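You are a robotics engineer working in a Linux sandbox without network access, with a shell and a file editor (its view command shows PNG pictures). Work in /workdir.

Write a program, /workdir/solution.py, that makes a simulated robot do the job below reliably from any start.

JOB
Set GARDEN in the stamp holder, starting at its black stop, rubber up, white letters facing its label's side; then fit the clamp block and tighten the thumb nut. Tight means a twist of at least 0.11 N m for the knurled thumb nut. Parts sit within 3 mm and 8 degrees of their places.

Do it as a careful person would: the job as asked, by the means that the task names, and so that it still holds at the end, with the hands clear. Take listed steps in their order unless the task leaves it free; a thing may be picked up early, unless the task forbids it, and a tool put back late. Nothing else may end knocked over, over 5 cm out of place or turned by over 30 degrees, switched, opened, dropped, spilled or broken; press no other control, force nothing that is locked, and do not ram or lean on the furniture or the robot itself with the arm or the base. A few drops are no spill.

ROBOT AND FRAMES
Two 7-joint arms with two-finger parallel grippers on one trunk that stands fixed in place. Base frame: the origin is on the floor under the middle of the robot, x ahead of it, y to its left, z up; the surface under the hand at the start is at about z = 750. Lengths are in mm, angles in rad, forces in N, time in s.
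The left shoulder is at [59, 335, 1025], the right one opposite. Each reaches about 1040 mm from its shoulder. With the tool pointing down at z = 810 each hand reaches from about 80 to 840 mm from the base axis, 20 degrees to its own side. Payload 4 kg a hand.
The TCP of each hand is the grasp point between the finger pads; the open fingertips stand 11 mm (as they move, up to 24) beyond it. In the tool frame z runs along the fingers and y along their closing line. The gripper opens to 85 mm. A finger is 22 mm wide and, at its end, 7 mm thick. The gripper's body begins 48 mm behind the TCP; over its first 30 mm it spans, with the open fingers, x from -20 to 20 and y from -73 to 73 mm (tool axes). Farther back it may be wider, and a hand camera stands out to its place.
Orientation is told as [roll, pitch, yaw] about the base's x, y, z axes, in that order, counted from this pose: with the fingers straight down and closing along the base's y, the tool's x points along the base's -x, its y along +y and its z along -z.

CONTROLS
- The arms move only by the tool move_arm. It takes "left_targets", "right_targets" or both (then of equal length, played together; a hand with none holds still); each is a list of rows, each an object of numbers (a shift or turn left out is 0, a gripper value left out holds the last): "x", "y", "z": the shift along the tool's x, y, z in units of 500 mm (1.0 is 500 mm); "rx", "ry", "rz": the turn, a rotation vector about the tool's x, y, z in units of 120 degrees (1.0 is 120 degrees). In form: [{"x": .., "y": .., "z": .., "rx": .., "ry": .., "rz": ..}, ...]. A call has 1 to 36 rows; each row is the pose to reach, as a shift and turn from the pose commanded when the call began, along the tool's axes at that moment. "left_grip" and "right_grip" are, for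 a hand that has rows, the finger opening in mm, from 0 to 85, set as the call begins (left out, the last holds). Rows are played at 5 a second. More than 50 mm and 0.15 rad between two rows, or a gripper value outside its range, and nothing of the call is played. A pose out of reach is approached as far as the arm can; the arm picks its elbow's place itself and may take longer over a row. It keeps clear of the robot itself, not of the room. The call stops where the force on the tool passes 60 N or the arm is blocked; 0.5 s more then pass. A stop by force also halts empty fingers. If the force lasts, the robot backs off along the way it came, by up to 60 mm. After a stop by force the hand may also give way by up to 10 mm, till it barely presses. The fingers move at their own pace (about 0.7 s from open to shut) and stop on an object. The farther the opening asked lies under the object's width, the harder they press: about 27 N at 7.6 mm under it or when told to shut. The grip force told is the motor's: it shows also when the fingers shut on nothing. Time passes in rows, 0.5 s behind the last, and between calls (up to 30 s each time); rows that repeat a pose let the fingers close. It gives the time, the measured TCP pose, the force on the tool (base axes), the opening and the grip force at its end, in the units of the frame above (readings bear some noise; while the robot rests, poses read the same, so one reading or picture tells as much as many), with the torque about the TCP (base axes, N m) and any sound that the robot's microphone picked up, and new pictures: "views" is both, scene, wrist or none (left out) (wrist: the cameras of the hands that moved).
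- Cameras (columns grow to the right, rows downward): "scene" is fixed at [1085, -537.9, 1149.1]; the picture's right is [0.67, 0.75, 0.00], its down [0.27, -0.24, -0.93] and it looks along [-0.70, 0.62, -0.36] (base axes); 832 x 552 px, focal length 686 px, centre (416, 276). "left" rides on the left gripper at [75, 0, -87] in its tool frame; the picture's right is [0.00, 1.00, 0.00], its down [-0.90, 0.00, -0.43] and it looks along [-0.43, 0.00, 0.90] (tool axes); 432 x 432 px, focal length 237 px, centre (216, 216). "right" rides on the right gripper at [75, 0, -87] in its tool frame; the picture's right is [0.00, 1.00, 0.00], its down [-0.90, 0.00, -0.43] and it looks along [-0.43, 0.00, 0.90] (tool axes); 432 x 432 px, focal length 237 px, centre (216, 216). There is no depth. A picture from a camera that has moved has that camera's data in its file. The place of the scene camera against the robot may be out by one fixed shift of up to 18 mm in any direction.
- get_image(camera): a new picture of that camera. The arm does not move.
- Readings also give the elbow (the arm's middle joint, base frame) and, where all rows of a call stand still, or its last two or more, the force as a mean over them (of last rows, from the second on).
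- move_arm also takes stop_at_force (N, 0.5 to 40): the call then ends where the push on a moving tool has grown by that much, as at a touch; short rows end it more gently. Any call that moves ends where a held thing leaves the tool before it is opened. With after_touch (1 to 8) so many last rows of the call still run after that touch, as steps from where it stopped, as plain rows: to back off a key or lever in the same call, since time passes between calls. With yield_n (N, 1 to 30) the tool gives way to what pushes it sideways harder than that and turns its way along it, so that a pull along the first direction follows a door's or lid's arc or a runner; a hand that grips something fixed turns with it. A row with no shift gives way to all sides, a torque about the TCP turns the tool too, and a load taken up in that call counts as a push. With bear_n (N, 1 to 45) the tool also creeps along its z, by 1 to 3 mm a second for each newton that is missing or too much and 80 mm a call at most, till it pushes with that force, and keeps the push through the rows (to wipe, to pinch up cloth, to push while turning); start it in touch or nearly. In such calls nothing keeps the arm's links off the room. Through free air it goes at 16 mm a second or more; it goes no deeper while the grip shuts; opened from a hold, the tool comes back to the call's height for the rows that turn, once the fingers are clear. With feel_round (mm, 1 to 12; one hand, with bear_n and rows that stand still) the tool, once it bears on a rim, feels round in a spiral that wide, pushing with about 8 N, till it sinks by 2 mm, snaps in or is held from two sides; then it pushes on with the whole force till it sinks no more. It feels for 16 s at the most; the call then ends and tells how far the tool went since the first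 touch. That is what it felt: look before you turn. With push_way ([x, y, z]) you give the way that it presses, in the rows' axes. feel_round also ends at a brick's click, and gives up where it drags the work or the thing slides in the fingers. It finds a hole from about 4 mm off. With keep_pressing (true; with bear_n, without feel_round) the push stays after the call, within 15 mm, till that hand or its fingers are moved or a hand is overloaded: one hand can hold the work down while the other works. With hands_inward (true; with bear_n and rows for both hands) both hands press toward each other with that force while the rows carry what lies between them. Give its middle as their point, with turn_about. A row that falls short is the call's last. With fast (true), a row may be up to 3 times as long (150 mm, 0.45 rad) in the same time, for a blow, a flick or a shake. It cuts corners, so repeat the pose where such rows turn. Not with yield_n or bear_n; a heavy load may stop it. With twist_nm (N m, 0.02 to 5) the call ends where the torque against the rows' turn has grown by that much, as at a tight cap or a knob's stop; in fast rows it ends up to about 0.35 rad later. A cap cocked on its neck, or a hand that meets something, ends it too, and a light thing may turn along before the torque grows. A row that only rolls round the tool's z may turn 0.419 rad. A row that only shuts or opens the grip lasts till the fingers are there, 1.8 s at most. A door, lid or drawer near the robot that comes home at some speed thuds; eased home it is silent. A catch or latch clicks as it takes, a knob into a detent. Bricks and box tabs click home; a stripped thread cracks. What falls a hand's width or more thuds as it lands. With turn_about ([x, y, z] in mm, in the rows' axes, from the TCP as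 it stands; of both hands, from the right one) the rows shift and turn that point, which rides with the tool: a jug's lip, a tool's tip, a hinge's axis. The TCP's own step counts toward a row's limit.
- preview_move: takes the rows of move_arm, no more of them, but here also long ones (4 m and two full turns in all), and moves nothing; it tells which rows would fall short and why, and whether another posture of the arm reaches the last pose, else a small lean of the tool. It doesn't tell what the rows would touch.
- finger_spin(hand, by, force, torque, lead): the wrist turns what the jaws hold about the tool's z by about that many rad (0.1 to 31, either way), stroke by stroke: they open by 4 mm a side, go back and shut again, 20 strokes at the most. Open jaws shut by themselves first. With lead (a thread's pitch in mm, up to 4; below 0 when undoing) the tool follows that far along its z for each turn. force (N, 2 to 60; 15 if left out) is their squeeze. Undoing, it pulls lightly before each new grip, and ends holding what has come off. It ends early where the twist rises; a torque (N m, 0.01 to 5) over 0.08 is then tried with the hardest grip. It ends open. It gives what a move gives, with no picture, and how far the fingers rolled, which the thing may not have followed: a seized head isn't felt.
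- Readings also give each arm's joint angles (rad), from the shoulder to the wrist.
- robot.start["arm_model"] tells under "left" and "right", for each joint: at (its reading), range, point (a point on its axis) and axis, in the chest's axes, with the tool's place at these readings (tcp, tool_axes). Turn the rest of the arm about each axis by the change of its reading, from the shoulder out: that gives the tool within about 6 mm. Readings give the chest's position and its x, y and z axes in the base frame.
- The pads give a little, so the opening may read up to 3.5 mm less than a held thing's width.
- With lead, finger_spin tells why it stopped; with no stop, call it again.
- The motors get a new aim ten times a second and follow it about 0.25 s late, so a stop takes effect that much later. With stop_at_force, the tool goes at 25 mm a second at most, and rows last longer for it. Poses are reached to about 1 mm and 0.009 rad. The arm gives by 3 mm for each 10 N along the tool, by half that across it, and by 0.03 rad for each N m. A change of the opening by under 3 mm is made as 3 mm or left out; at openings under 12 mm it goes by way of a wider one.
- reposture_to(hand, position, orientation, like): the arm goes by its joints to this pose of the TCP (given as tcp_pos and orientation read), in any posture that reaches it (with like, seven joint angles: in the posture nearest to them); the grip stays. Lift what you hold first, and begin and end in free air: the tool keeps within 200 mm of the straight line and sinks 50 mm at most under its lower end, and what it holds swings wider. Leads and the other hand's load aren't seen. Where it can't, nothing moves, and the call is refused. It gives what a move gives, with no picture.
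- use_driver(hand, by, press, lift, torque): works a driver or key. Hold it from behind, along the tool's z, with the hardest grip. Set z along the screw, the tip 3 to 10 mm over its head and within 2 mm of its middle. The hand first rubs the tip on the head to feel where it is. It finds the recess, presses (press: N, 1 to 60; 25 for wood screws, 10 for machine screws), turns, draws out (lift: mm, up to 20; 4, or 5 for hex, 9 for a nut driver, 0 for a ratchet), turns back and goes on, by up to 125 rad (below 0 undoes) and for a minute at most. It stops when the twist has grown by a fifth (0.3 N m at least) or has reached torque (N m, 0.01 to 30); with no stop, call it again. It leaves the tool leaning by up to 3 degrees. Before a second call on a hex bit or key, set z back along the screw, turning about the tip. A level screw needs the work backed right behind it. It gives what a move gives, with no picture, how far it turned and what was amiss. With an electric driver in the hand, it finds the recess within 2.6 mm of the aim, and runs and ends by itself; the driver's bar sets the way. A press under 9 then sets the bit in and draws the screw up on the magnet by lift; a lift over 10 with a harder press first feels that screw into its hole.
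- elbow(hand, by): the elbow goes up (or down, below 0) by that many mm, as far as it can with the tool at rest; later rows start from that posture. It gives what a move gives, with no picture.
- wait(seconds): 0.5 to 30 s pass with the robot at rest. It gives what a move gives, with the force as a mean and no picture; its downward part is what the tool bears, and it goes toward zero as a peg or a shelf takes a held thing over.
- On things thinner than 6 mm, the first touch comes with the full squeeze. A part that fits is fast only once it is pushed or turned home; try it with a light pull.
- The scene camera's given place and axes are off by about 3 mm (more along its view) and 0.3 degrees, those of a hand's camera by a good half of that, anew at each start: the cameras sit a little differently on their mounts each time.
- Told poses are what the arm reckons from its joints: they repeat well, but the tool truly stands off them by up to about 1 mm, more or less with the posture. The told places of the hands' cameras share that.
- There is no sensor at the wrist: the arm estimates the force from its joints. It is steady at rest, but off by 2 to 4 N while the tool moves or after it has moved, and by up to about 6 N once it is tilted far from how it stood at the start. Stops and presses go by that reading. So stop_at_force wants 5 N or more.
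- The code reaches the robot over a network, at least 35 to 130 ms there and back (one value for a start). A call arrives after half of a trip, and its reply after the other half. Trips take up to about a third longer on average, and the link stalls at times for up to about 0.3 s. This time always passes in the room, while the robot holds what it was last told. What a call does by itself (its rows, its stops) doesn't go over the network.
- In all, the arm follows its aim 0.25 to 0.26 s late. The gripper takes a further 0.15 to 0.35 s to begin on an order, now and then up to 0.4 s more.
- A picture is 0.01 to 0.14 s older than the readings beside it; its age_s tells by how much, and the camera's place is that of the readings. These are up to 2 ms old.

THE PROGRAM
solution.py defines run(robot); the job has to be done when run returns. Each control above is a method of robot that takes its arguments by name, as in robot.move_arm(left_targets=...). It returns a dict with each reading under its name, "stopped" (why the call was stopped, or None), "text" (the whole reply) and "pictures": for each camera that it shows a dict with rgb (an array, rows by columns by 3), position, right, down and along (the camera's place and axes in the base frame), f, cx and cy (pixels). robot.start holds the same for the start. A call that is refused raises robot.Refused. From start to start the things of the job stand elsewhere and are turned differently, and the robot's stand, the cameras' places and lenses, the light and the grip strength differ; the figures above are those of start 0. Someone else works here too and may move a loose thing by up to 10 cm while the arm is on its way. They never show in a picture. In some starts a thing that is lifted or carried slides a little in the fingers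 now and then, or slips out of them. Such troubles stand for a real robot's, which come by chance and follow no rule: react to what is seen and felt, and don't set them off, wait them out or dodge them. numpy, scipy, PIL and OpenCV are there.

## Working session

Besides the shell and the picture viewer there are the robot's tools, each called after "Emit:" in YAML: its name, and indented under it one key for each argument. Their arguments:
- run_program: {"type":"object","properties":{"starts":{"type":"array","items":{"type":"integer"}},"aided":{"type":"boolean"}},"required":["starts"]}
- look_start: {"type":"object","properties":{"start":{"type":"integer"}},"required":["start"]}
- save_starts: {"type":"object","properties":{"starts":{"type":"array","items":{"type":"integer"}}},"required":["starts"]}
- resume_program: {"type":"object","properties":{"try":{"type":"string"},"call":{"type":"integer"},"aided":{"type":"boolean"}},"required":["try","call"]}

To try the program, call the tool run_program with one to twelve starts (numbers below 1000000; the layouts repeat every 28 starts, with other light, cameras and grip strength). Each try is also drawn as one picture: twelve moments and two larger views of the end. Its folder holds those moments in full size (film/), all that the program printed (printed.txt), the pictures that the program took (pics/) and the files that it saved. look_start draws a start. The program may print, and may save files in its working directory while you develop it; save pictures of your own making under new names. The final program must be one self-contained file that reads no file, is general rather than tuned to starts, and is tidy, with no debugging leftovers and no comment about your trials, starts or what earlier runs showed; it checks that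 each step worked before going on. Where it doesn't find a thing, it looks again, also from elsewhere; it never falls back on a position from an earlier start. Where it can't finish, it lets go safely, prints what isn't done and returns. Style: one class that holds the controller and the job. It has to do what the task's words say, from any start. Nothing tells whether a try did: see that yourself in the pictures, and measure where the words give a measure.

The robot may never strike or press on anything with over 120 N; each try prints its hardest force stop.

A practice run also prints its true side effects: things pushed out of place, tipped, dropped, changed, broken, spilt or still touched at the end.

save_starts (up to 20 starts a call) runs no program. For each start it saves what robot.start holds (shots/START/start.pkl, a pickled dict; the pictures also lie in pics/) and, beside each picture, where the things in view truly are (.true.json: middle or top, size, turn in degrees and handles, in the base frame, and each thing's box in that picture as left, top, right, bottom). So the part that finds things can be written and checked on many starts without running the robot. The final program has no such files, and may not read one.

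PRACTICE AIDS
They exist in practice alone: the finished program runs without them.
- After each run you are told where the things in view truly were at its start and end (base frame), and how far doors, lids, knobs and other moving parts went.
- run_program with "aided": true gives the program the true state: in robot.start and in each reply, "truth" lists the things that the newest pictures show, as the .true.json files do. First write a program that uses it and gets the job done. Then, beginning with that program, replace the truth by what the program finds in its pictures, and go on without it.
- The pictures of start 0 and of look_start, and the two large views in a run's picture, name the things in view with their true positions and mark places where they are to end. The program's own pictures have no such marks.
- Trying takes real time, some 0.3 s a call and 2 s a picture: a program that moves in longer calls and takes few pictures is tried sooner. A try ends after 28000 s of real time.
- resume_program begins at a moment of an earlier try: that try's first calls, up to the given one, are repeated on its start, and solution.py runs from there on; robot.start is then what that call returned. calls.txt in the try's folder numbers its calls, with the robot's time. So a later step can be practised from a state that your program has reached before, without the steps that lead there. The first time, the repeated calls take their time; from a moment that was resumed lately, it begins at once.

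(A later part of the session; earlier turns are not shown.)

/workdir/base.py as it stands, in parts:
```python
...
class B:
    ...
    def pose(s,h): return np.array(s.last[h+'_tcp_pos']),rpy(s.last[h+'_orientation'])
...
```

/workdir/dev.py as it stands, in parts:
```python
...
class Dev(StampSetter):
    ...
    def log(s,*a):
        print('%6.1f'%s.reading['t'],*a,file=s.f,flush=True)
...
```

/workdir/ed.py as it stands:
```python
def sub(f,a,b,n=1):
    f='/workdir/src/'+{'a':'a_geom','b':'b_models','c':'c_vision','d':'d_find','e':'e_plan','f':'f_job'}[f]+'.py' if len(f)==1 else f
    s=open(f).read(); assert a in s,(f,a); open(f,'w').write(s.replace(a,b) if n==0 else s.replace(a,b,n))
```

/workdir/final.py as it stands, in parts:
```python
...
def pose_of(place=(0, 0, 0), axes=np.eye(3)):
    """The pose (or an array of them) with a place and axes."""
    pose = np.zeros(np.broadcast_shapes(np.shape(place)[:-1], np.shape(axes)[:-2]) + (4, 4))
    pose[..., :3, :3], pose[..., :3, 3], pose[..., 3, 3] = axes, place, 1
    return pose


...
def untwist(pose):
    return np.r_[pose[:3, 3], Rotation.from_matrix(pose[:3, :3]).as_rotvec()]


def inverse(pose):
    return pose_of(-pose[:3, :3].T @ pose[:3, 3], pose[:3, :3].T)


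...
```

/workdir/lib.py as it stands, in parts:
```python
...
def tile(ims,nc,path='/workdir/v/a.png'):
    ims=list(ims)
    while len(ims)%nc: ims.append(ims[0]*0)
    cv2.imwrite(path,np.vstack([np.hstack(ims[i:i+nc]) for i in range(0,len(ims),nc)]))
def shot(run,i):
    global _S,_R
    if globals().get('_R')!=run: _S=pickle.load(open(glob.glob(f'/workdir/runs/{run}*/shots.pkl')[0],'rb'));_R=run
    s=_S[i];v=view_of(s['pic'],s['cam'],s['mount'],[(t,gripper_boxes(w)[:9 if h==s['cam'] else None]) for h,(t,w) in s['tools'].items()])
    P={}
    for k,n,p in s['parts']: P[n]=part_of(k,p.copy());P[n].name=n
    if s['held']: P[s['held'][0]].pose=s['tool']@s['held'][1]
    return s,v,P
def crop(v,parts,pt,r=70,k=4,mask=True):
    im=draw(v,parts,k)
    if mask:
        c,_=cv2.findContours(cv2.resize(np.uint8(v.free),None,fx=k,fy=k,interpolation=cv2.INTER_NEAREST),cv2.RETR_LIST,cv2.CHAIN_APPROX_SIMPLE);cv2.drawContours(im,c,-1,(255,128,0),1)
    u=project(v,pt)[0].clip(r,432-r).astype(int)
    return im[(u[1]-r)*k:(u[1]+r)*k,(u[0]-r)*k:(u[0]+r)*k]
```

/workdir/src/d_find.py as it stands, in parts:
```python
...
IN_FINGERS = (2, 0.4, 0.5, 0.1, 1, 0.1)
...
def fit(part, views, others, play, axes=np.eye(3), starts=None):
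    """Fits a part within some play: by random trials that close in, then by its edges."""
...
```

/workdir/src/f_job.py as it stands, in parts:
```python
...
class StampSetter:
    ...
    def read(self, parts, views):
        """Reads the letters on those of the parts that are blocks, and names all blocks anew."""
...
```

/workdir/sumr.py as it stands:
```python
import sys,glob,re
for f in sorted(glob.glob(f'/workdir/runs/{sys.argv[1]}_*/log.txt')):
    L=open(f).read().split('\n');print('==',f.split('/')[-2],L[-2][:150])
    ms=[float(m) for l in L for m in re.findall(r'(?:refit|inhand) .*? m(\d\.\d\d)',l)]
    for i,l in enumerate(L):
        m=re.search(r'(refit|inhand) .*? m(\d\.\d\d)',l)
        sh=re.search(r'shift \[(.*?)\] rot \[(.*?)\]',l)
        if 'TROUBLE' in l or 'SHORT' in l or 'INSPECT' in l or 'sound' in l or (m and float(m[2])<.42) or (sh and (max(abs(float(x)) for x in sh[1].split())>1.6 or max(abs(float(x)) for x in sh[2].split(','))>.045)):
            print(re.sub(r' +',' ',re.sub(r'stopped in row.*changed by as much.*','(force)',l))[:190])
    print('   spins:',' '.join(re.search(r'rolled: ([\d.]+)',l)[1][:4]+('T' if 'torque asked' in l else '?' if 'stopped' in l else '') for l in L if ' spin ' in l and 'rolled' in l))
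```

Emit:
run_program:
  starts: [0,1,8,14]
  aided: true

```text
start 0: the program ran to its end; ended at 604 s after 285 calls; force stops 0; side effects: none; picture: runs/018_start0/film.png
truly, at the start (base frame, mm): stamp holder middle [679.0, -134.0, 779.0], turned 38.0 degrees; letter g block middle [693.0, 43.0, 775.0], turned -22.0 degrees; letter a block middle [608.0, 256.0, 766.0], turned 118.0 degrees; letter r block middle [528.0, -82.0, 775.0], turned 137.0 degrees; letter d block middle [483.0, -125.0, 775.0], turned 22.0 degrees; letter e block middle [671.0, 215.0, 775.0], turned 66.0 degrees; letter n block middle [568.0, 92.0, 775.0], turned -73.0 degrees; clamp block middle [541.0, -184.0, 767.0], turned -33.0 degrees; knurled thumb nut middle [688.0, -273.0, 765.0], turned -167.0 degrees; letter o block middle [578.0, -239.0, 775.0], turned -86.0 degrees; letter s block middle [577.0, 166.0, 775.0], turned -86.0 degrees; letter t block middle [643.0, -309.0, 775.0], turned -83.0 degrees; green craft board middle [587.0, -69.0, 754.0], turned -90.0 degrees
truly, at the end (base frame, mm): stamp holder middle [630.0, -91.0, 779.0], turned 83.0 degrees; letter g block middle [620.0, -170.0, 789.0], turned 83.0 degrees; letter a block middle [623.0, -151.0, 789.0], turned 83.0 degrees; letter r block middle [625.0, -131.0, 789.0], turned 83.0 degrees; letter d block middle [627.0, -111.0, 789.0], turned 83.0 degrees; letter e block middle [630.0, -91.0, 789.0], turned 83.0 degrees; letter n block middle [633.0, -71.0, 789.0], turned 82.0 degrees; clamp block middle [543.0, -38.0, 767.0], turned 90.0 degrees; knurled thumb nut middle [688.0, -273.0, 765.0], turned -167.0 degrees; letter t block middle [643.0, -309.0, 775.0], turned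 -83.0 degrees; letter o block middle [578.0, -239.0, 775.0], turned -86.0 degrees
truly, parts that move: bead page marker turns from -100 (shut) to 100 (open) degrees: 0.4 at the start, 0.4 to 0.4 on the way, 0.4 at the end; bead page marker turns from -100 (shut) to 100 (open) degrees: 0.4 at the start, 0.4 to 0.4 on the way, 0.4 at the end; bead page marker turns from -100 (shut) to 100 (open) degrees: 0.4 at the start, 0.4 to 0.4 on the way, 0.4 at the end
Looking again: the clamp does not go in.
Looking again: there is no way to bring the holder within reach.
Looking again: there is no way to bring the holder within reach.
Looking again: there is no way to bring the holder within reach.
Not done: the G is not in its place; the A is not in its place; the R is not in its place; the D is not in its place; the E is not in its place; the N is not in its place; the clamp is not in its place; the nut is not in its place; the nut is not tight.
hor Gl Gr Al Ar Rr Dr El Er Nr clr ! ! ! !

start 1: the program ran to its end; ended at 654 s after 276 calls; force stops 0; side effects: none; picture: runs/018_start1/film.png
truly, at the start (base frame, mm): stamp holder middle [537.0, 75.0, 779.0], turned -125.0 degrees; letter g block middle [558.0, -112.0, 775.0], turned 178.0 degrees; letter a block middle [629.0, -97.0, 775.0], turned -35.0 degrees; letter r block middle [673.0, 268.0, 775.0], turned -13.0 degrees; letter d block middle [486.0, -48.0, 775.0], turned -153.0 degrees; letter e block middle [745.0, 169.0, 760.0], turned -89.0 degrees; letter n block middle [621.0, 320.0, 775.0], turned -46.0 degrees; clamp block middle [723.0, 6.0, 766.0], turned 152.0 degrees; knurled thumb nut middle [522.0, 265.0, 765.0], turned 24.0 degrees; letter o block middle [596.0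, -138.0, 775.0], turned -84.0 degrees; green craft board middle [600.0, 33.0, 754.0], turned -88.0 degrees; letter t block middle [663.0, -205.0, 775.0], turned -81.0 degrees; letter s block middle [581.0, 267.0, 775.0], turned -84.0 degrees
truly, at the end (base frame, mm): stamp holder middle [538.0, 76.0, 779.0], turned -125.0 degrees; letter g block middle [585.0, 141.0, 789.0], turned -125.0 degrees; letter a block middle [573.0, 125.0, 789.0], turned -125.0 degrees; letter r block middle [562.0, 108.0, 789.0], turned -125.0 degrees; letter d block middle [550.0, 92.0, 789.0], turned -125.0 degrees; letter e block middle [538.0, 76.0, 789.0], turned -125.0 degrees; letter n block middle [527.0, 60.0, 789.0], turned -126.0 degrees; clamp block middle [723.0, 6.0, 766.0], turned 152.0 degrees; knurled thumb nut middle [522.0, 265.0, 765.0], turned 24.0 degrees; letter s block middle [581.0, 267.0, 775.0], turned -84.0 degrees
truly, parts that move: bead page marker turns from -100 (shut) to 100 (open) degrees: 0.4 at the start, 0.4 to 0.4 on the way, 0.4 at the end; bead page marker turns from -100 (shut) to 100 (open) degrees: 0.4 at the start, 0.4 to 0.4 on the way, 0.4 at the end; bead page marker turns from -100 (shut) to 100 (open) degrees: 0.4 at the start, 0.4 to 0.4 on the way, 0.4 at the end
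Looking again: there is no way to take hold of the A.
Looking again: there is no way to bring the holder within reach.
Looking again: there is no way to bring the holder within reach.
Looking again: there is no way to bring the holder within reach.
Not done: the G is not in its place; the A is not in its place; the R is not in its place; the D is not in its place; the E is not in its place; the N is not in its place; the clamp is not in its place; the nut is not in its place; the nut is not tight.
Gl Ar ! Rl Dl El Er El Nl ! ! !

start 8: the program ran to its end; ended at 643 s after 292 calls; force stops 0; side effects: none; picture: runs/018_start8/film.png
truly, at the start (base frame, mm): stamp holder middle [707.0, -108.0, 779.0], turned 175.0 degrees; letter g block middle [528.0, -380.0, 775.0], turned -85.0 degrees; letter a block middle [698.0, 56.0, 775.0], turned 113.0 degrees; letter r block middle [551.0, -293.0, 775.0], turned -174.0 degrees; letter d block middle [524.0, -142.0, 775.0], turned 24.0 degrees; letter e block middle [497.0, -54.0, 775.0], turned -99.0 degrees; letter n block middle [571.0, -134.0, 775.0], turned -156.0 degrees; clamp block middle [459.0, -203.0, 760.0], turned -90.0 degrees; knurled thumb nut middle [668.0, -401.0, 760.0], turned -172.0 degrees; letter s block middle [598.0, 143.0, 775.0], turned -87.0 degrees; letter o block middle [593.0, -262.0, 775.0], turned -87.0 degrees; letter t block middle [657.0, -333.0, 775.0], turned -84.0 degrees; green craft board middle [605.0, -92.0, 754.0], turned -91.0 degrees; double-sided tape roll middle [788.0, -438.0, 754.0], turned 177.0 degrees; pen cap middle [749.0, 240.0, 756.0], turned -88.0 degrees; wide script tape roll middle [825.0, -351.0, 770.0], turned -121.0 degrees
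truly, at the end (base frame, mm): stamp holder middle [657.0, -90.0, 779.0], turned 107.0 degrees; letter g block middle [680.0, -167.0, 789.0], turned 107.0 degrees; letter a block middle [675.0, -147.0, 789.0], turned 107.0 degrees; letter r block middle [669.0, -128.0, 789.0], turned 107.0 degrees; letter d block middle [664.0, -109.0, 789.0], turned 107.0 degrees; letter e block middle [657.0, -90.0, 789.0], turned 107.0 degrees; letter n block middle [652.0, -71.0, 789.0], turned 107.0 degrees; clamp block middle [560.0, -61.0, 767.0], turned 120.0 degrees; knurled thumb nut middle [668.0, -401.0, 760.0], turned -172.0 degrees; letter t block middle [657.0, -333.0, 775.0], turned -84.0 degrees; letter o block middle [593.0, -262.0, 775.0], turned -87.0 degrees
truly, parts that move: bead page marker turns from -100 (shut) to 100 (open) degrees: 0.4 at the start, 0.4 to 0.4 on the way, 0.4 at the end; bead page marker turns from -100 (shut) to 100 (open) degrees: 0.4 at the start, 0.4 to 0.4 on the way, 0.4 at the end; bead page marker turns from -100 (shut) to 100 (open) degrees: 0.4 at the start, 0.4 to 0.4 on the way, 0.4 at the end; squared page turns from 0 (shut) to 180 (open) degrees: 180 at the start, 180 to 180 on the way, 180 at the end; journal front cover turns from 0 (shut) to 180 (open) degrees: 180 at the start, 180 to 180 on the way, 180 at the end; checked page turns from 0 (shut) to 180 (open) degrees: -0 at the start, -0 to -0 on the way, -0 at the end
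Looking again: the clamp does not go in.
Looking again: the holder is not where it was.
Looking again: there is no way to bring the holder within reach.
Looking again: there is no way to bring the holder within reach.
Not done: the G is not in its place; the A is not in its place; the R is not in its place; the D is not in its place; the E is not in its place; the N is not in its place; the clamp is not in its place; the nut is not in its place; the nut is not tight.
hor ?G Gr Al Ar Rr Dr Er ?N Nr cll clr ! hor ! ! !

start 14: the program ran to its end; ended at 735 s after 318 calls; force stops 0; side effects: none; picture: runs/018_start14/film.png
truly, at the start (base frame, mm): stamp holder middle [672.0, 25.0, 779.0], turned -86.0 degrees; letter g block middle [478.0, 45.0, 775.0], turned -87.0 degrees; letter a block middle [686.0, 218.0, 775.0], turned -179.0 degrees; letter r block middle [518.0, 248.0, 775.0], turned 69.0 degrees; letter d block middle [741.0, -101.0, 760.0], turned -172.0 degrees; letter e block middle [581.0, 134.0, 775.0], turned 79.0 degrees; letter n block middle [493.0, 307.0, 775.0], turned -23.0 degrees; clamp block middle [717.0, 350.0, 765.0], turned 58.0 degrees; knurled thumb nut middle [611.0, 13.0, 765.0], turned -36.0 degrees; letter o block middle [581.0, -75.0, 775.0], turned -86.0 degrees; letter s block middle [579.0, 330.0, 775.0], turned -86.0 degrees; letter t block middle [646.0, -144.0, 775.0], turned -83.0 degrees; green craft board middle [590.0, 95.0, 754.0], turned -90.0 degrees; pen cap middle [749.0, 440.0, 756.0], turned -88.0 degrees; wide script tape roll middle [825.0, -151.0, 770.0], turned -121.0 degrees; double-sided tape roll middle [788.0, -238.0, 754.0], turned 177.0 degrees
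truly, at the end (base frame, mm): stamp holder middle [669.0, 27.0, 779.0], turned -86.0 degrees; letter g block middle [663.0, 107.0, 789.0], turned -86.0 degrees; letter a block middle [665.0, 87.0, 789.0], turned -86.0 degrees; letter r block middle [666.0, 67.0, 789.0], turned -86.0 degrees; letter d block middle [668.0, 47.0, 789.0], turned -86.0 degrees; letter e block middle [669.0, 27.0, 789.0], turned -86.0 degrees; letter n block middle [671.0, 7.0, 789.0], turned -86.0 degrees; clamp block middle [674.0, -37.0, 781.0], turned -86.0 degrees; knurled thumb nut middle [611.0, 13.0, 765.0], turned -36.0 degrees; letter s block middle [579.0, 330.0, 775.0], turned -86.0 degrees
truly, parts that move: bead page marker turns from -100 (shut) to 100 (open) degrees: 0.4 at the start, 0.4 to 0.4 on the way, 0.4 at the end; bead page marker turns from -100 (shut) to 100 (open) degrees: 0.4 at the start, 0.4 to 0.4 on the way, 0.4 at the end; bead page marker turns from -100 (shut) to 100 (open) degrees: 0.4 at the start, 0.4 to 0.4 on the way, 0.4 at the end; wallet flap turns from 179 (shut) to 0 (open) degrees: -0 at the start, -0 to -0 on the way, -0 at the end
Looking again: there is no way to bring the holder within reach.
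Looking again: there is no way to bring the holder within reach.
Looking again: there is no way to bring the holder within reach.
Looking again: not all parts are to be seen.
Not done: the G is not in its place; the A is not in its place; the R is not in its place; the D is not in its place; the E is not in its place; the N is not in its place; the clamp is not in its place; the nut is not tight; the work is not checked.
Gl Al Rl Dr Dr Dl El Nl cll clr ! ! ! !
```

```bash
cd /workdir; python3 sumr.py 018
```

```text
== 018_start0  603.8 END hor Gl Gr Al Ar Rr Dr El Er Nr clr ! ! ! !
 143.7 inhand G m0.61 n15 shift [-0.39 -0. -0.03] rot [-0.0, 0.049, 0.0] w 20.0 TRUTH d=[-0.5 -1.4 0.1] yaw 82.3/82.0 tilt 1
 147.5 inhand G m0.61 n15 shift [ 0.23 -0. -0.03] rot [-0.0, 0.053, 0.0] w 20.0 TRUTH d=[-0.4 -2. 0. ] yaw 82.8/82.0 tilt 1
 242.9 inhand D m0.53 n15 shift [-0.22 0. -0.04] rot [0.0, 0.049, -0.0] w 20.0 TRUTH d=[-0.1 -1.2 0.4] yaw 82.1/82.0 tilt 0
 291.1 inhand E m0.41 n15 shift [ 1.71 0. -0.03] rot [-0.0, -0.037, 0.0] w 20.0 TRUTH d=[-0. -0.1 0.5] yaw 81.8/81.0 tilt 0
 296.4 inhand E m0.47 n15 shift [-0.96 -0. -0.07] rot [-0.0, 0.047, 0.0] w 20.0 TRUTH d=[-0.2 -1.4 0.7] yaw 82.2/82.0 tilt 0
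 351.5 play r 7 SHORT err [ 0.1 0.6 -16.3] [-0.001, -0.002, 0.005] F [1.5, -0.2, -1.6] w 20.0 (force)
 355.9 play r 7 SHORT err [ 0.4 0. -17.5] [0.001, 0.005, 0.001] F [0.5, -0.9, 2.1] w 20.0 (force)
 360.2 play r 7 SHORT err [ -0.1 -0.4 -16.1] [-0.004, -0.002, 0.003] F [0.0, -1.2, -0.3] w 20.0 (force)
 364.6 play r 7 SHORT err [ -0.1 0.1 -15.5] [0.01, -0.004, 0.001] F [0.3, -1.2, -2.3] w 20.0 (force)
 369.0 play r 7 SHORT err [ -0.2 -0.5 -16.5] [0.004, 0.003, -0.001] F [0.7, 0.0, 2.0] w 20.0 (force)
 373.4 play r 9 SHORT err [ 0.8 -0.3 -25.4] [-0.002, -0.001, 0.008] F [-0.3, -0.1, 1.9] w 20.0 (force)
 375.6 refit holder shot 49 m0.41 n39 moved [-7.6 0.3 -0. ] 0.011 TRUTH d=[-1.4 -8.3 0.4] yaw 83.7/83.0 tilt 0
 378.1 play r 11 SHORT err [ 0. -0.1 -23.7] [0.001, 0.001, 0.013] F [-0.4, -2.0, 2.1] w 20.0 (force)
 380.0 TROUBLE the clamp does not go in 
 446.2 TROUBLE there is no way to bring the holder within reach 
 509.6 TROUBLE there is no way to bring the holder within reach 
 588.5 TROUBLE there is no way to bring the holder within reach 
   spins: 
== 018_start1  654.1 END Gl Ar ! Rl Dl El Er El Nl ! ! !
 137.9 TROUBLE there is no way to take hold of the A 
 241.0 play l 4 SHORT err [-0.8 0.3 -7. ] [-0.005, 0.002, -0.001] F [1.2, -1.6, 2.8] w 19.9 (force)
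 245.1 play l 4 SHORT err [ 0. 0.2 -7.3] [-0.005, 0.002, -0.0] F [-0.7, -1.8, 1.0] w 19.9 (force)
 353.5 play l 4 SHORT err [ 0.5 -0.1 -7.4] [-0.003, 0.002, 0.004] F [-1.3, 0.0, 2.6] w 19.9 (force)
 357.6 play l 4 SHORT err [ 0. 0.5 -7.2] [-0.004, 0.002, -0.004] F [-0.5, -0.8, 1.1] w 19.9 (force)
 384.3 play l 4 SHORT err [ 0.1 0. -6.8] [-0.003, -0.0, -0.0] F [0.2, -1.4, 3.7] w 19.9 (force)
 388.4 play l 4 SHORT err [-0.4 -0.3 -7.6] [0.005, -0.0, 0.002] F [1.6, -0.7, 4.4] w 19.9 (force)
 415.0 TROUBLE there is no way to bring the holder within reach 
 460.7 TROUBLE there is no way to bring the holder within reach 
 620.9 TROUBLE there is no way to bring the holder within reach 
   spins: 
== 018_start14  734.9 END Gl Al Rl Dr Dr Dl El Nl cll clr ! ! ! !
 333.9 play r 7 SHORT err [ -0.7 0.9 -17.8] [0.002, 0.006, 0.003] F [-0.6, 1.0, 1.0] w 20.0 (force)
 338.0 play r 7 SHORT err [ 0.4 -0.4 -17.5] [0.007, -0.001, -0.006] F [0.2, 1.4, 0.6] w 20.0 (force)
 341.8 play r 7 SHORT err [ -0.1 0.3 -26.2] [-0.002, -0.003, -0.005] F [1.1, -0.3, -0.7] w 20.0 (force)
 345.6 play r 7 SHORT err [ 0.2 0.6 -26.3] [0.006, 0.002, 0.003] F [2.0, 0.4, -1.8] w 20.0 (force)
 350.1 play r 7 SHORT err [-0.1 -0.1 -8. ] [0.003, 0.006, -0.002] F [1.2, 0.4, -0.3] w 20.0 (force)
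 357.7 TROUBLE there is no way to bring the holder within reach 
 418.3 TROUBLE there is no way to bring the holder within reach 
 482.6 TROUBLE there is no way to bring the holder within reach 
 702.2 TROUBLE not all parts are to be seen 
   spins: 
== 018_start8  642.6 END hor ?G Gr Al Ar Rr Dr Er ?N Nr cll clr ! hor ! ! !
 104.0 INSPECT G 1.0 0.8
 133.1 inhand G m0.59 n15 shift [ 0.18 -0. 0.09] rot [0.0, 0.047, -0.0] w 20.1 TRUTH d=[ 0.6 -0.9 -0. ] yaw 107.1/108.0 tilt 0
 192.8 inhand A m0.45 n15 shift [-0.94 -0. 0.12] rot [0.0, 0.048, -0.0] w 20.1 TRUTH d=[-0.1 -0.5 0.3] yaw 107.1/107.0 tilt 0
 216.8 inhand R m0.40 n15 shift [0.45 0.07 0.03] rot [-0.0, 0.029, 0.0] w 20.1 TRUTH d=[-0.5 -1.1 0.4] yaw 107.1/107.0 tilt 0
 268.4 inhand E m0.40 n15 shift [ 0.4 -0. -0.23] rot [0.0, 0.048, -0.0] w 20.1 TRUTH d=[-0.1 1. 0.4] yaw 107.2/107.0 tilt 0
 272.3 inhand E m0.41 n15 shift [-1.09 0. -0.08] rot [0.0, 0.043, -0.0] w 20.1 TRUTH d=[-0.4 0.2 0.3] yaw 107.6/108.0 tilt 0
 278.8 INSPECT N 2.4 0.5
 380.5 play r 7 SHORT err [ 0.7 0.3 -17.5] [0.002, 0.003, 0.001] F [0.1, -0.4, 1.3] w 20.1 (force)
 384.9 play r 7 SHORT err [ 0.4 0.5 -17.2] [0.004, 0.002, -0.001] F [-1.2, -0.2, 0.5] w 20.1 (force)
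 389.3 play r 7 SHORT err [ -0.7 0.2 -17.3] [-0.007, 0.003, 0.004] F [-0.5, -0.3, 0.5] w 20.1 (force)
 393.2 play r 7 SHORT err [ 0.4 -0.8 -26.5] [0.003, -0.007, 0.004] F [0.2, 0.0, 1.5] w 20.1 (force)
 397.2 play r 7 SHORT err [ -0.3 -0.1 -26.8] [-0.002, 0.002, 0.009] F [-0.9, 0.8, 1.0] w 20.1 (force)
 401.4 play r 8 SHORT err [ -0.1 -0.8 -26.7] [0.008, 0.002, 0.012] F [0.5, -0.8, 1.3] w 20.1 (force)
 405.7 play r 9 SHORT err [ 0.4 0.4 -26.3] [-0.0, 0.002, 0.024] F [-0.7, -0.2, 1.1] w 20.1 (force)
 407.3 TROUBLE the clamp does not go in 
 499.8 refit holder shot 65 m0.19 n93 moved [0. 0. 0.] -0.000 TRUTH d=[-0.3 0.1 -0.1] yaw 108.9/107.0 tilt 0
 499.8 TROUBLE the holder is not where it was 
 543.1 TROUBLE there is no way to bring the holder within reach 
 627.1 TROUBLE there is no way to bring the holder within reach 
   spins: 
```

```bash
cd /workdir; sed -n '/TAKE clamp/,$p' runs/018_start0/log.txt | sed 's/stopped in row.*//; s/  */ /g' | cut -c1-150 | head -56; echo; grep -A22 "TAKE N" runs/018_start1/log.txt | sed 's/stopped in row.*//; s/  */ /g' | cut -c1-150 | tail -8;  grep -A12 "PROOF" runs/018_start1/log.txt | sed 's/stopped in row.*//; s/  */ /g' | cut -c1-150 | tail -11
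```

```text
 333.9 TAKE clamp right lean 0 0 w 20.0 to [640. -28. 782.] last True cost 0.1
 336.6 refit clamp shot 41 m0.56 n54 moved [ 0.2 0. -0. ] -0.001 TRUTH d=[-0.8 -1.5 0.5] yaw 146.4/-33.0 tilt 0
 339.4 play r 11 ok err [-0.5 -0.1 0.7] [-0.002, 0.0, -0.004] F [0.6, 0.2, -0.1] w 33.1 
 340.6 play r 1 ok err [-0. 0.1 -1. ] [0.0, 0.0, 0.0] F [1.3, 0.2, -2.0] w 20.0 
 346.5 refit holder shot 42 m0.64 n117 moved [ 0.3 -0.5 0. ] 0.008 TRUTH d=[ 0.3 -0.8 0.3] yaw 82.5/83.0 tilt 0
 346.5 inhand clamp m0.65 n38 shift [0.48 0.06 0.09] rot [0.0, 0.002, -0.0] w 20.0 TRUTH d=[-0.1 -0.3 1.1] yaw -98.2/82.0 tilt 0
 348.9 play r 4 ok err [ 0.2 -0.8 0.3] [0.005, 0.003, -0.008] F [2.6, -0.8, 0.1] w 20.0 
 349.7 refit holder shot 43 m0.68 n76 moved [-0.8 0.7 0.1] -0.004 TRUTH d=[-0.5 -1.5 0.4] yaw 82.3/83.0 tilt 0
 349.7 inhand clamp m0.72 n39 shift [-0.08 0.01 0.14] rot [-0.0, -0.002, 0.0] w 20.0 TRUTH d=[-0.3 -0.5 1.4] yaw -97.0/83.0 tilt 0
 351.5 play r 7 SHORT err [ 0.1 0.6 -16.3] [-0.001, -0.002, 0.005] F [1.5, -0.2, -1.6] w 20.0 
 353.2 play r 1 ok err [-0.8 -1. 1.8] [-0.006, -0.001, 0.005] F [1.1, -1.5, 0.6] w 20.0 
 354.0 refit holder shot 44 m0.65 n75 moved [-0.2 -0.3 -0. ] -0.005 TRUTH d=[-0.2 -0.8 0.4] yaw 82.0/82.0 tilt 0
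 354.0 inhand clamp m0.73 n39 shift [-0.18 -0.04 0.13] rot [-0.0, -0.004, 0.0] w 20.0 TRUTH d=[ 0.8 -0.4 0.3] yaw -98.0/82.0 tilt 0
 355.9 play r 7 SHORT err [ 0.4 0. -17.5] [0.001, 0.005, 0.001] F [0.5, -0.9, 2.1] w 20.0 
 357.4 play r 1 ok err [0.4 0. 0.4] [0.003, 0.003, 0.0] F [1.1, -0.3, 0.3] w 20.0 
 358.3 refit holder shot 45 m0.66 n79 moved [ 0.4 -0.2 -0.1] 0.002 TRUTH d=[-0. -0.4 0.3] yaw 82.2/82.0 tilt 0
 358.3 inhand clamp m0.74 n39 shift [0.07 0.08 0.42] rot [-0.0, -0.009, 0.001] w 20.0 TRUTH d=[ 0.2 -1.2 0.2] yaw -98.0/82.0 tilt 0
 360.2 play r 7 SHORT err [ -0.1 -0.4 -16.1] [-0.004, -0.002, 0.003] F [0.0, -1.2, -0.3] w 20.0 
 361.9 play r 1 ok err [ 0.3 -0.2 -0.1] [-0.006, -0.003, 0.002] F [-0.3, -2.6, -0.8] w 20.0 
 362.7 refit holder shot 46 m0.66 n78 moved [-1.3 0.7 0.1] 0.003 TRUTH d=[-0.9 -1.6 0.4] yaw 82.3/83.0 tilt 0
 362.7 inhand clamp m0.73 n39 shift [-0.25 -0.02 0.09] rot [-0.0, -0.011, 0.001] w 20.0 TRUTH d=[ 0.4 -0.8 0.2] yaw -98.0/82.0 tilt 0
 364.6 play r 7 SHORT err [ -0.1 0.1 -15.5] [0.01, -0.004, 0.001] F [0.3, -1.2, -2.3] w 20.0 
 366.3 play r 1 ok err [-0.2 -0.6 1. ] [-0.004, -0.002, -0.001] F [0.7, 0.2, -0.4] w 20.0 
 367.0 refit holder shot 47 m0.64 n75 moved [-0.6 0.4 0. ] 0.003 TRUTH d=[-0.3 -2.2 0.4] yaw 82.6/83.0 tilt 0
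 367.0 inhand clamp m0.74 n38 shift [-0.15 -0.08 0.05] rot [-0.0, -0.012, 0.0] w 20.0 TRUTH d=[-0. -0.9 0.5] yaw -97.0/83.0 tilt 0
 369.0 play r 7 SHORT err [ -0.2 -0.5 -16.5] [0.004, 0.003, -0.001] F [0.7, 0.0, 2.0] w 20.0 
 370.7 play r 1 ok err [-0.4 1.1 -0. ] [0.003, 0.003, 0.0] F [-0.2, 1.1, -1.0] w 20.0 
 371.4 refit holder shot 48 m0.63 n81 moved [ 0.7 -0.1 -0. ] -0.004 TRUTH d=[-0.1 -1.5 0.4] yaw 82.5/83.0 tilt 0
 371.4 inhand clamp m0.74 n38 shift [0.09 0.02 0.06] rot [0.0, -0.014, 0.0] w 20.0 TRUTH d=[ 0.5 -1.1 -0.5] yaw -98.0/82.0 tilt 0
 373.4 play r 9 SHORT err [ 0.8 -0.3 -25.4] [-0.002, -0.001, 0.008] F [-0.3, -0.1, 1.9] w 20.0 
 374.9 play r 1 ok err [-0.4 0.1 0.2] [-0.002, -0.001, -0.005] F [0.3, 1.2, -0.3] w 20.0 
 375.6 refit holder shot 49 m0.41 n39 moved [-7.6 0.3 -0. ] 0.011 TRUTH d=[-1.4 -8.3 0.4] yaw 83.7/83.0 tilt 0
 375.6 inhand clamp m0.73 n39 shift [-0.37 0.06 -0.01] rot [-0.0, -0.012, 0.001] w 20.0 TRUTH d=[ 0.5 -1.6 -0.4] yaw -97.2/83.0 tilt 0
 378.1 play r 11 SHORT err [ 0. -0.1 -23.7] [0.001, 0.001, 0.013] F [-0.4, -2.0, 2.1] w 20.0 
 380.0 play r 1 ok err [ 0.3 0.6 -0. ] [-0.009, -0.002, 0.002] F [0.8, -1.3, 0.8] w 20.0 
 380.0 TROUBLE the clamp does not go in 
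 384.6 play r 13 ok err [0.7 0.5 0.2] [0.004, -0.0, -0.009] F [0.3, -0.5, 1.2] w 20.0 
 446.2 locate 16s shots..61 [[0.952, -1.24, 0.498, -0.002, -0.001, 0.004], [0.82, 1.161, 0.648, 0.002, -0.003, 0.001]]
 446.2 holder [630.7 -91.7 778.9] up [-0. -0.01 1.54] m0.13 n476 c0.12 TRUTH d=[ 0.7 -0.7 -0.1] yaw 84.1/83.0 tilt 0
 446.2 S [578.2 165. 775.5] up [-0. 0. 1.] m0.69 n135 c0.58 sure 6.4 8.9 TRUTH d=[ 1.2 -1. 0.5] yaw -84.8/-86.0 tilt 0
 446.2 T [ 642.5 -309.7 775.6] up [ 0.01 -0. 1. ] m0.64 n157 c0.55 sure 4.6 6.9 TRUTH d=[-0.5 -0.7 0.6] yaw -82.6/-83.0 tilt 0
 446.2 O [ 577.5 -240.2 775.7] up [ 0.01 -0. 1. ] m0.63 n148 c0.54 sure 2.1 6.3 TRUTH d=[-0.5 -1.2 0.7] yaw -84.2/-86.0 tilt 0
 446.2 D [ 627. -127.2 795.7] up [-0. -0.01 1.54] m0.26 n78 c0.16 sure 3.6 6.8 TRUTH d=[ 0. -16.2 6.7] yaw 84.1/83.0 tilt 0
 446.2 E [630.7 -91.8 795.6] up [-0. -0.01 1.54] m0.23 n110 c0.15 sure 3.7 6.0 TRUTH d=[ 0.7 -0.8 6.6] yaw 84.1/83.0 tilt 0
 446.2 R [632.3 -73. 789.5] up [-0.08 0.1 0.99] m0.46 n145 c0.31 sure 0.4 1.3 TRUTH d=[ 7.3 58. 0.5] yaw 81.7/83.0 tilt 0
 446.2 A [ 619.7 -181.5 793. ] up [-0. -0.01 1.24] m0.20 n146 c0.14 sure 4.1 6.5 TRUTH d=[ -3.3 -30.5 4. ] yaw 83.2/83.0 tilt 0
 446.2 G [ 610.5 -158.5 777.1] up [-0.16 0.14 0.98] m0.34 n134 c0.28 sure 0.8 1.9 TRUTH d=[ -9.5 11.5 -11.9] yaw 77.1/83.0 tilt 0
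 446.2 N [634.7 -55.2 795.4] up [-0. -0.01 1.54] m0.16 n107 c0.10 sure 0.4 4.4 TRUTH d=[ 1.7 15.8 6.4] yaw 83.8/82.0 tilt 0
 446.2 clamp [543. -38.8 767.5] up [0. 0. 1.] m0.44 n277 c0.40 TRUTH d=[ 0. -0.8 0.5] yaw -89.9/90.0 tilt 0
 446.2 nut [ 687.7 -273.8 765.4] up [-0. 0. 1.] m0.59 n113 c0.48 TRUTH d=[-0.3 -0.8 0.4] yaw 15.8/-167.0 tilt 0
 446.2 TROUBLE there is no way to bring the holder within reach 
 509.6 locate 16s shots..73 [[0.952, -1.24, 0.498, -0.002, -0.001, 0.004], [0.82, 1.161, 0.648, 0.002, -0.003, 0.001]]
 509.6 holder [630.9 -92.1 779. ] up [-0.01 -0.04 2.37] m0.05 n553 c0.05 TRUTH d=[ 0.9 -1.1 -0. ] yaw 85.3/83.0 tilt 0
 509.6 S [578.1 164.7 775.5] up [-0. 0. 1.] m0.67 n126 c0.56 sure 8.3 7.7 TRUTH d=[ 1.1 -1.3 0.5] yaw -86.0/-86.0 tilt 0
 509.6 T [ 642.7 -310.6 775.5] up [ 0. -0. 1.] m0.63 n187 c0.55 sure 5.1 8.2 TRUTH d=[-0.3 -1.6 0.5] yaw -81.3/-83.0 tilt 0
 509.6 O [ 577.3 -240.3 775.8] up [ 0.01 -0. 1. ] m0.63 n173 c0.55 sure 4.1 6.1 TRUTH d=[-0.7 -1.3 0.8] yaw -87.8/-86.0 tilt 0

 390.8 refit holder shot 52 m0.63 n99 moved [ 1. -0.1 0.1] -0.000 TRUTH d=[ 0.6 -0.9 -0.2] yaw -125.6/-126.0 tilt 0
 390.8 inhand N m0.57 n15 shift [0.19 0. 0.13] rot [-0.0, -0.011, 0.0] w 19.9 TRUTH d=[-0.2 0.4 -0.3] yaw -125.3/-126.0 tilt 1
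 392.4 play l 4 ok err [-0. 0.1 0.1] [0.007, -0.0, 0.004] F [2.3, -0.5, 2.8] w 19.9 
 393.4 play l 2 ok err [ 0.5 0.2 -0.1] [-0.0, 0.002, -0.0] F [0.3, -1.8, 0.9] w 19.9 
 396.9 refit holder shot 53 m0.72 n224 moved [ 0.1 0. -0. ] 0.004 TRUTH d=[ 0.6 -0.9 -0.2] yaw -125.3/-125.0 tilt 0
 396.9 refit N shot 53 m0.73 n39 moved [ 0. 0. -0.] 0.005 TRUTH d=[ 0.3 -0.9 0.5] yaw -125.2/-126.0 tilt 0
 396.9 PROOF
 415.0 refit holder shot 55 m0.69 n549 moved [-0.6 0.2 -0.1] -0.004 TRUTH d=[ 1. -0.5 -0.3] yaw -125.7/-125.0 tilt 0
 415.0 refit G shot 55 m0.56 n58 moved [-0.4 -0.1 -0. ] -0.003 TRUTH d=[ 0.9 -0.3 0.5] yaw -125.4/-125.0 tilt 0
 415.0 refit A shot 55 m0.56 n68 moved [ 0.5 -0.1 -0. ] 0.002 TRUTH d=[ 1.9 -0.4 0.4] yaw -126.2/-125.0 tilt 0
 415.0 refit R shot 55 m0.72 n59 moved [ 0.1 -0.1 -0. ] -0.008 TRUTH d=[0.4 0.1 0.4] yaw -126.1/-125.0 tilt 0
 415.0 refit D shot 55 m0.67 n66 moved [-0.3 -0. 0. ] 0.007 TRUTH d=[1. 0.1 0.5] yaw -125.3/-125.0 tilt 0
 415.0 refit E shot 55 m0.62 n61 moved [ 0.6 -0.2 -0. ] 0.008 TRUTH d=[ 0.6 -0.7 0.5] yaw -125.5/-125.0 tilt 0
 415.0 refit N shot 55 m0.67 n59 moved [ 0.5 -0.1 -0. ] 0.002 TRUTH d=[ 0.3 -0.8 0.4] yaw -126.0/-126.0 tilt 0
 415.0 -> [('G', np.float64(8.8), np.float64(10.7)), ('A', np.float64(16.0), np.float64(14.9)), ('R', np.float64(13.2), np.float64(12.4)), ('D', np.fl
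 415.0 TROUBLE there is no way to bring the holder within reach 
 460.7 locate 22s shots..67 [[-1.152, 0.605, -0.716, -0.0, 0.001, 0.001], [1.371, -0.451, -0.986, -0.001, -0.0, 0.002]]
 460.7 holder [538.8 75.2 779. ] up [-0. 0. 0.95] m0.62 n996 c0.61 TRUTH d=[ 0.8 -0.8 0. ] yaw -126.7/-125.0 tilt 0
 460.7 T [ 663.8 -205.2 775.6] up [ 0. -0. 1.] m0.68 n188 c0.60 sure 14.0 11.3 TRUTH d=[ 0.8 -0.2 0.6] yaw -79.9/-81.0 tilt 0
```

```bash
cd /workdir; python3 - <<'E'
from ed import *
sub('a','''def inverse(pose):
    return pose_of(-pose[:3, :3].T @ pose[:3, 3], pose[:3, :3].T)
''','''def inverse(pose):
    return np.linalg.inv(pose)
''')
E
awk '$2>347 && $2<353' runs/018_start0/calls.txt
cat > solution.py <<'E'
import numpy as np
def run(robot):
    r=robot.start;print(r['right_tcp_pos'],r['right_wrist_force'])
    for i in range(16):
        r=robot.move_arm(right_targets=[{'z':(4 if i<2 else 1.8)/500}]*3,views='wrist' if i in(5,8) else 'none')
        print(r['right_tcp_pos'],r['right_orientation'],r['right_wrist_force'],r['right_ft_torque'],r['stopped'] or '')
        if r['right_wrist_force'][2]>22: break
E
```

```text
173 347.6 s move_arm
174 348.9 s move_arm
175 349.7 s move_arm
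176 351.5 s move_arm
177 352.5 s move_arm
```

Emit:
resume_program:
  try: "018_start0"
  call: 175

```text
start 0: the program ran to its end; ended at 368 s after 16 calls; force stops 0; side effects: letter clamp is still touched; picture: runs/019_start0/film.png
truly, at the start (base frame, mm): stamp holder middle [679.0, -134.0, 779.0], turned 38.0 degrees; letter g block middle [693.0, 43.0, 775.0], turned -22.0 degrees; letter a block middle [608.0, 256.0, 766.0], turned 118.0 degrees; letter r block middle [528.0, -82.0, 775.0], turned 137.0 degrees; letter d block middle [483.0, -125.0, 775.0], turned 22.0 degrees; letter e block middle [671.0, 215.0, 775.0], turned 66.0 degrees; letter n block middle [568.0, 92.0, 775.0], turned -73.0 degrees; clamp block middle [541.0, -184.0, 767.0], turned -33.0 degrees; knurled thumb nut middle [688.0, -273.0, 765.0], turned -167.0 degrees; letter o block middle [578.0, -239.0, 775.0], turned -86.0 degrees; letter s block middle [577.0, 166.0, 775.0], turned -86.0 degrees; letter t block middle [643.0, -309.0, 775.0], turned -83.0 degrees; green craft board middle [587.0, -69.0, 754.0], turned -90.0 degrees
truly, at the end (base frame, mm): stamp holder middle [631.0, -90.0, 779.0], turned 83.0 degrees; letter g block middle [621.0, -169.0, 789.0], turned 83.0 degrees; letter a block middle [623.0, -150.0, 789.0], turned 82.0 degrees; letter r block middle [625.0, -130.0, 789.0], turned 82.0 degrees; letter d block middle [628.0, -110.0, 789.0], turned 82.0 degrees; letter e block middle [631.0, -90.0, 789.0], turned 82.0 degrees; letter n block middle [634.0, -70.0, 789.0], turned 82.0 degrees; clamp block middle [639.0, -26.0, 781.0], turned 83.0 degrees; knurled thumb nut middle [688.0, -273.0, 765.0], turned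 -167.0 degrees; green craft board middle [587.0, -69.0, 754.0], turned -90.0 degrees; curl of backing paper middle [816.0, 12.0, 753.0], its own corners [[845.0, 22.0, 750.0], [797.0, -15.0, 750.0], [797.0, -15.0, 756.0], [845.0, 22.0, 756.0]], 77% lying open; letter s block middle [577.0, 166.0, 775.0], turned -86.0 degrees; bead page marker middle [842.0, -71.0, 755.0], turned to 0.4 degrees (shut -100.0, open 100.0); bead page marker middle [843.0, -88.0, 755.0], turned to 0.4 degrees (shut -100.0, open 100.0); letter o block middle [578.0, -239.0, 775.0], turned -86.0 degrees; letter t block middle [643.0, -309.0, 775.0], turned -83.0 degrees
truly, parts that move: bead page marker turns from -100 (shut) to 100 (open) degrees: 0.4 at the start, 0.4 to 0.4 on the way, 0.4 at the end; bead page marker turns from -100 (shut) to 100 (open) degrees: 0.4 at the start, 0.4 to 0.4 on the way, 0.4 at the end; bead page marker turns from -100 (shut) to 100 (open) degrees: 0.4 at the start, 0.4 to 0.4 on the way, 0.4 at the end
[638.6, -28.3, 835.2] [2.5, -0.7, 0.0]
[638.7, -28.4, 831.0] [-0.003, 0.002, -1.693] [2.5, 0.1, 0.9] [0.05, 0.37, 0.19] 
[638.8, -28.2, 826.8] [-0.003, 0.002, -1.693] [2.4, 0.0, 0.2] [0.14, 0.37, 0.2] 
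[638.9, -28.1, 824.5] [-0.003, 0.002, -1.693] [2.0, -0.1, 0.8] [0.1, 0.31, 0.04] 
[638.9, -28.0, 823.5] [-0.003, 0.002, -1.693] [2.0, -0.1, 1.1] [0.06, 0.24, -0.05] 
[639.0, -28.0, 821.2] [-0.003, 0.002, -1.691] [1.4, -0.4, 1.1] [0.14, 0.23, 0.11] 
[638.9, -28.0, 819.8] [-0.003, 0.002, -1.691] [1.4, 0.1, 1.2] [0.0, 0.14, 0.19] 
[639.4, -27.8, 818.2] [-0.003, 0.002, -1.693] [1.7, 0.9, 1.7] [-0.1, 0.09, 0.21] 
[639.2, -27.7, 815.8] [-0.003, 0.002, -1.691] [0.9, 0.0, 2.3] [0.03, 0.18, 0.12] 
[639.2, -27.8, 814.7] [-0.003, 0.002, -1.693] [0.8, 0.2, 2.7] [-0.04, 0.04, 0.11] 
[639.3, -28.0, 812.2] [-0.003, 0.002, -1.693] [0.3, -1.1, 2.3] [0.11, 0.06, 0.11] 
[639.3, -28.2, 810.8] [-0.003, 0.002, -1.693] [0.0, -1.3, 2.6] [0.16, 0.01, 0.16] 
[639.2, -28.0, 808.7] [-0.003, 0.002, -1.693] [-0.3, -1.3, 1.6] [0.23, 0.07, 0.08] 
[639.4, -28.0, 807.5] [-0.002, 0.0, -1.693] [0.0, -1.1, 2.9] [0.21, 0.06, 0.05] 
[639.5, -28.0, 807.5] [-0.001, -0.002, -1.693] [-0.7, -1.2, 5.1] [0.13, 0.06, 0.04] 
[639.5, -27.9, 807.4] [0.0, -0.002, -1.693] [-1.7, -1.8, 8.1] [0.06, 0.07, 0.03] 
[639.6, -27.9, 807.4] [0.0, -0.002, -1.693] [-2.2, -2.2, 9.4] [0.07, 0.08, 0.03]
```

```bash
cd /workdir; export OMP_NUM_THREADS=1; grep -A14 "TAKE A" runs/018_start1/log.txt | sed 's/stopped in row.*//; s/  */ /g' | cut -c1-150 | tail -6
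cat > p6.py <<'E'
from lib import *
import re
ims=[]
for run in sys.argv[1:]:
  L=open(glob.glob(f'runs/{run}*/log.txt')[0]).read();out=[];seen=set()
  for i,n in re.findall(r'refit holder shot (\d+).*\n.*inhand (\w+)',L):
    s,v,P=shot(run,int(i));p=P[n];b=s['held'][1];v.free[:]=1
    if n in seen: continue
    seen.add(n)
    fit(p,[v],[],IN_FINGERS,s['tool'][:3,:3]);e=inverse(s['tool'])@p.pose
    out.append('%s%s %.2f %s %.3f t%d'%(n[0],s['cam'][0],p.presence,(e-b)[:3,3].round(1),untwist(e@inverse(b))[4],s['truth'][n]['tilt']))
    if n in('G','E','clamp'): ims.append(crop(v,[p],p.pose[:3,3],50,4,False))
  print(run,' | '.join(out))
tile(ims[:12],4)
E
sed -i 's/^IN_FINGERS = .*/IN_FINGERS = (2, 1, 0.5, 0.1, 1, 0.1)/' src/d_find.py; python3 p6.py 018_start0 018_start1 018_start8 018_start14 015
```

```text
 133.7 play r 4 ok err [ 0.9 -0.2 0.1] [-0.0, -0.003, -0.002] F [-0.4, -1.0, 0.7] w 19.9 
 134.7 play r 2 ok err [-1.7 0.6 -0.2] [0.002, -0.004, 0.0] F [-2.6, -3.6, 3.2] w 19.9 
 137.9 refit holder shot 17 m0.69 n165 moved [ 0. -0. -0.] -0.002 TRUTH d=[ 0.1 -0.5 -0.4] yaw -125.4/-125.0 tilt 0
 137.9 refit A shot 17 m0.57 n21 moved [-5.3 -0. -0. ] -0.001 TRUTH d=[3.2 5.1 0.4] yaw -125.5/-125.0 tilt 0
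 137.9 TROUBLE there is no way to take hold of the A 
 200.8 locate 15s shots..29 [[-1.152, 0.605, -0.716, -0.0, 0.001, 0.001], [1.371, -0.451, -0.986, -0.001, -0.0, 0.002]]
018_start0 Gr 0.58 [ 0.1 -0.1  0.2] -0.011 t1 | Ar 0.55 [-0.3 -0.1  0.2] 0.010 t1 | Rr 0.53 [-0.6 -0.1  0.1] 0.031 t1 | Dr 0.57 [ 0.3 -0.3  0.3] -0.007 t0 | Er 0.47 [ 0.7 -0.2  0.1] 0.043 t0 | Nr 0.55 [-0.4 -0.1  0.1] 0.006 t0 | cr 0.68 [0.5 0.2 0.1] 0.003 t0
018_start1 Gl 0.53 [-1.1  0.9  0.1] 0.013 t0 | Ar 0.51 [-0.1  0.1  0.5] 0.013 t0 | Rl 0.56 [-1.9 -0.8  0.5] 0.004 t0 | Dl 0.57 [-0.2 -0.9  0.6] -0.018 t0 | El 0.58 [-1.4 -0.8  0.1] -0.004 t1 | Nl 0.60 [-1.4 -0.4  0.3] -0.019 t1
018_start8 Gr 0.57 [-1.2 -0.7  0.1] -0.009 t0 | Ar 0.52 [ 1.  -0.6  0.4] 0.006 t0 | Rr 0.61 [0.8 0.3 0.2] 0.002 t0 | Dr 0.50 [ 0.9 -0.5  0.4] 0.024 t0 | Er 0.44 [-1.  -0.7  0.3] 0.007 t0 | Nr 0.61 [0.4 0.3 0.2] 0.013 t0 | cr 0.67 [-0.3 -0.   0.1] 0.014 t0
018_start14 Gl 0.69 [0.4 0.2 0.2] -0.042 t1 | Al 0.70 [ 0.3 -0.6  0.3] -0.004 t0 | Rl 0.65 [0.4 0.6 0.3] -0.051 t0 | Dl 0.67 [0.4 0.4 0.1] -0.016 t0 | El 0.63 [-0.   0.3  0.3] -0.042 t0 | Nl 0.69 [0.5 0.3 0.3] -0.016 t0 | cr 0.77 [-0.5 -0.3  0.2] 0.003 t0
015 Gr 0.62 [-1.   0.1  0.1] -0.003 t0 | Ar 0.54 [-1.4 -0.3  0.2] 0.012 t0 | Rr 0.58 [-0.5  0.2  0.1] -0.009 t0 | Dr 0.60 [-0.   0.1  0.1] -0.013 t0 | Er 0.61 [-1.  -0.   0.1] 0.057 t0 | Nr 0.62 [0.4 0.2 0.3] -0.009 t1 | cr 0.75 [ 0.5 -0.  -0.1] 0.009 t0 | nr 0.73 [-1.  -0.3  0.2] 0.006 t1
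```

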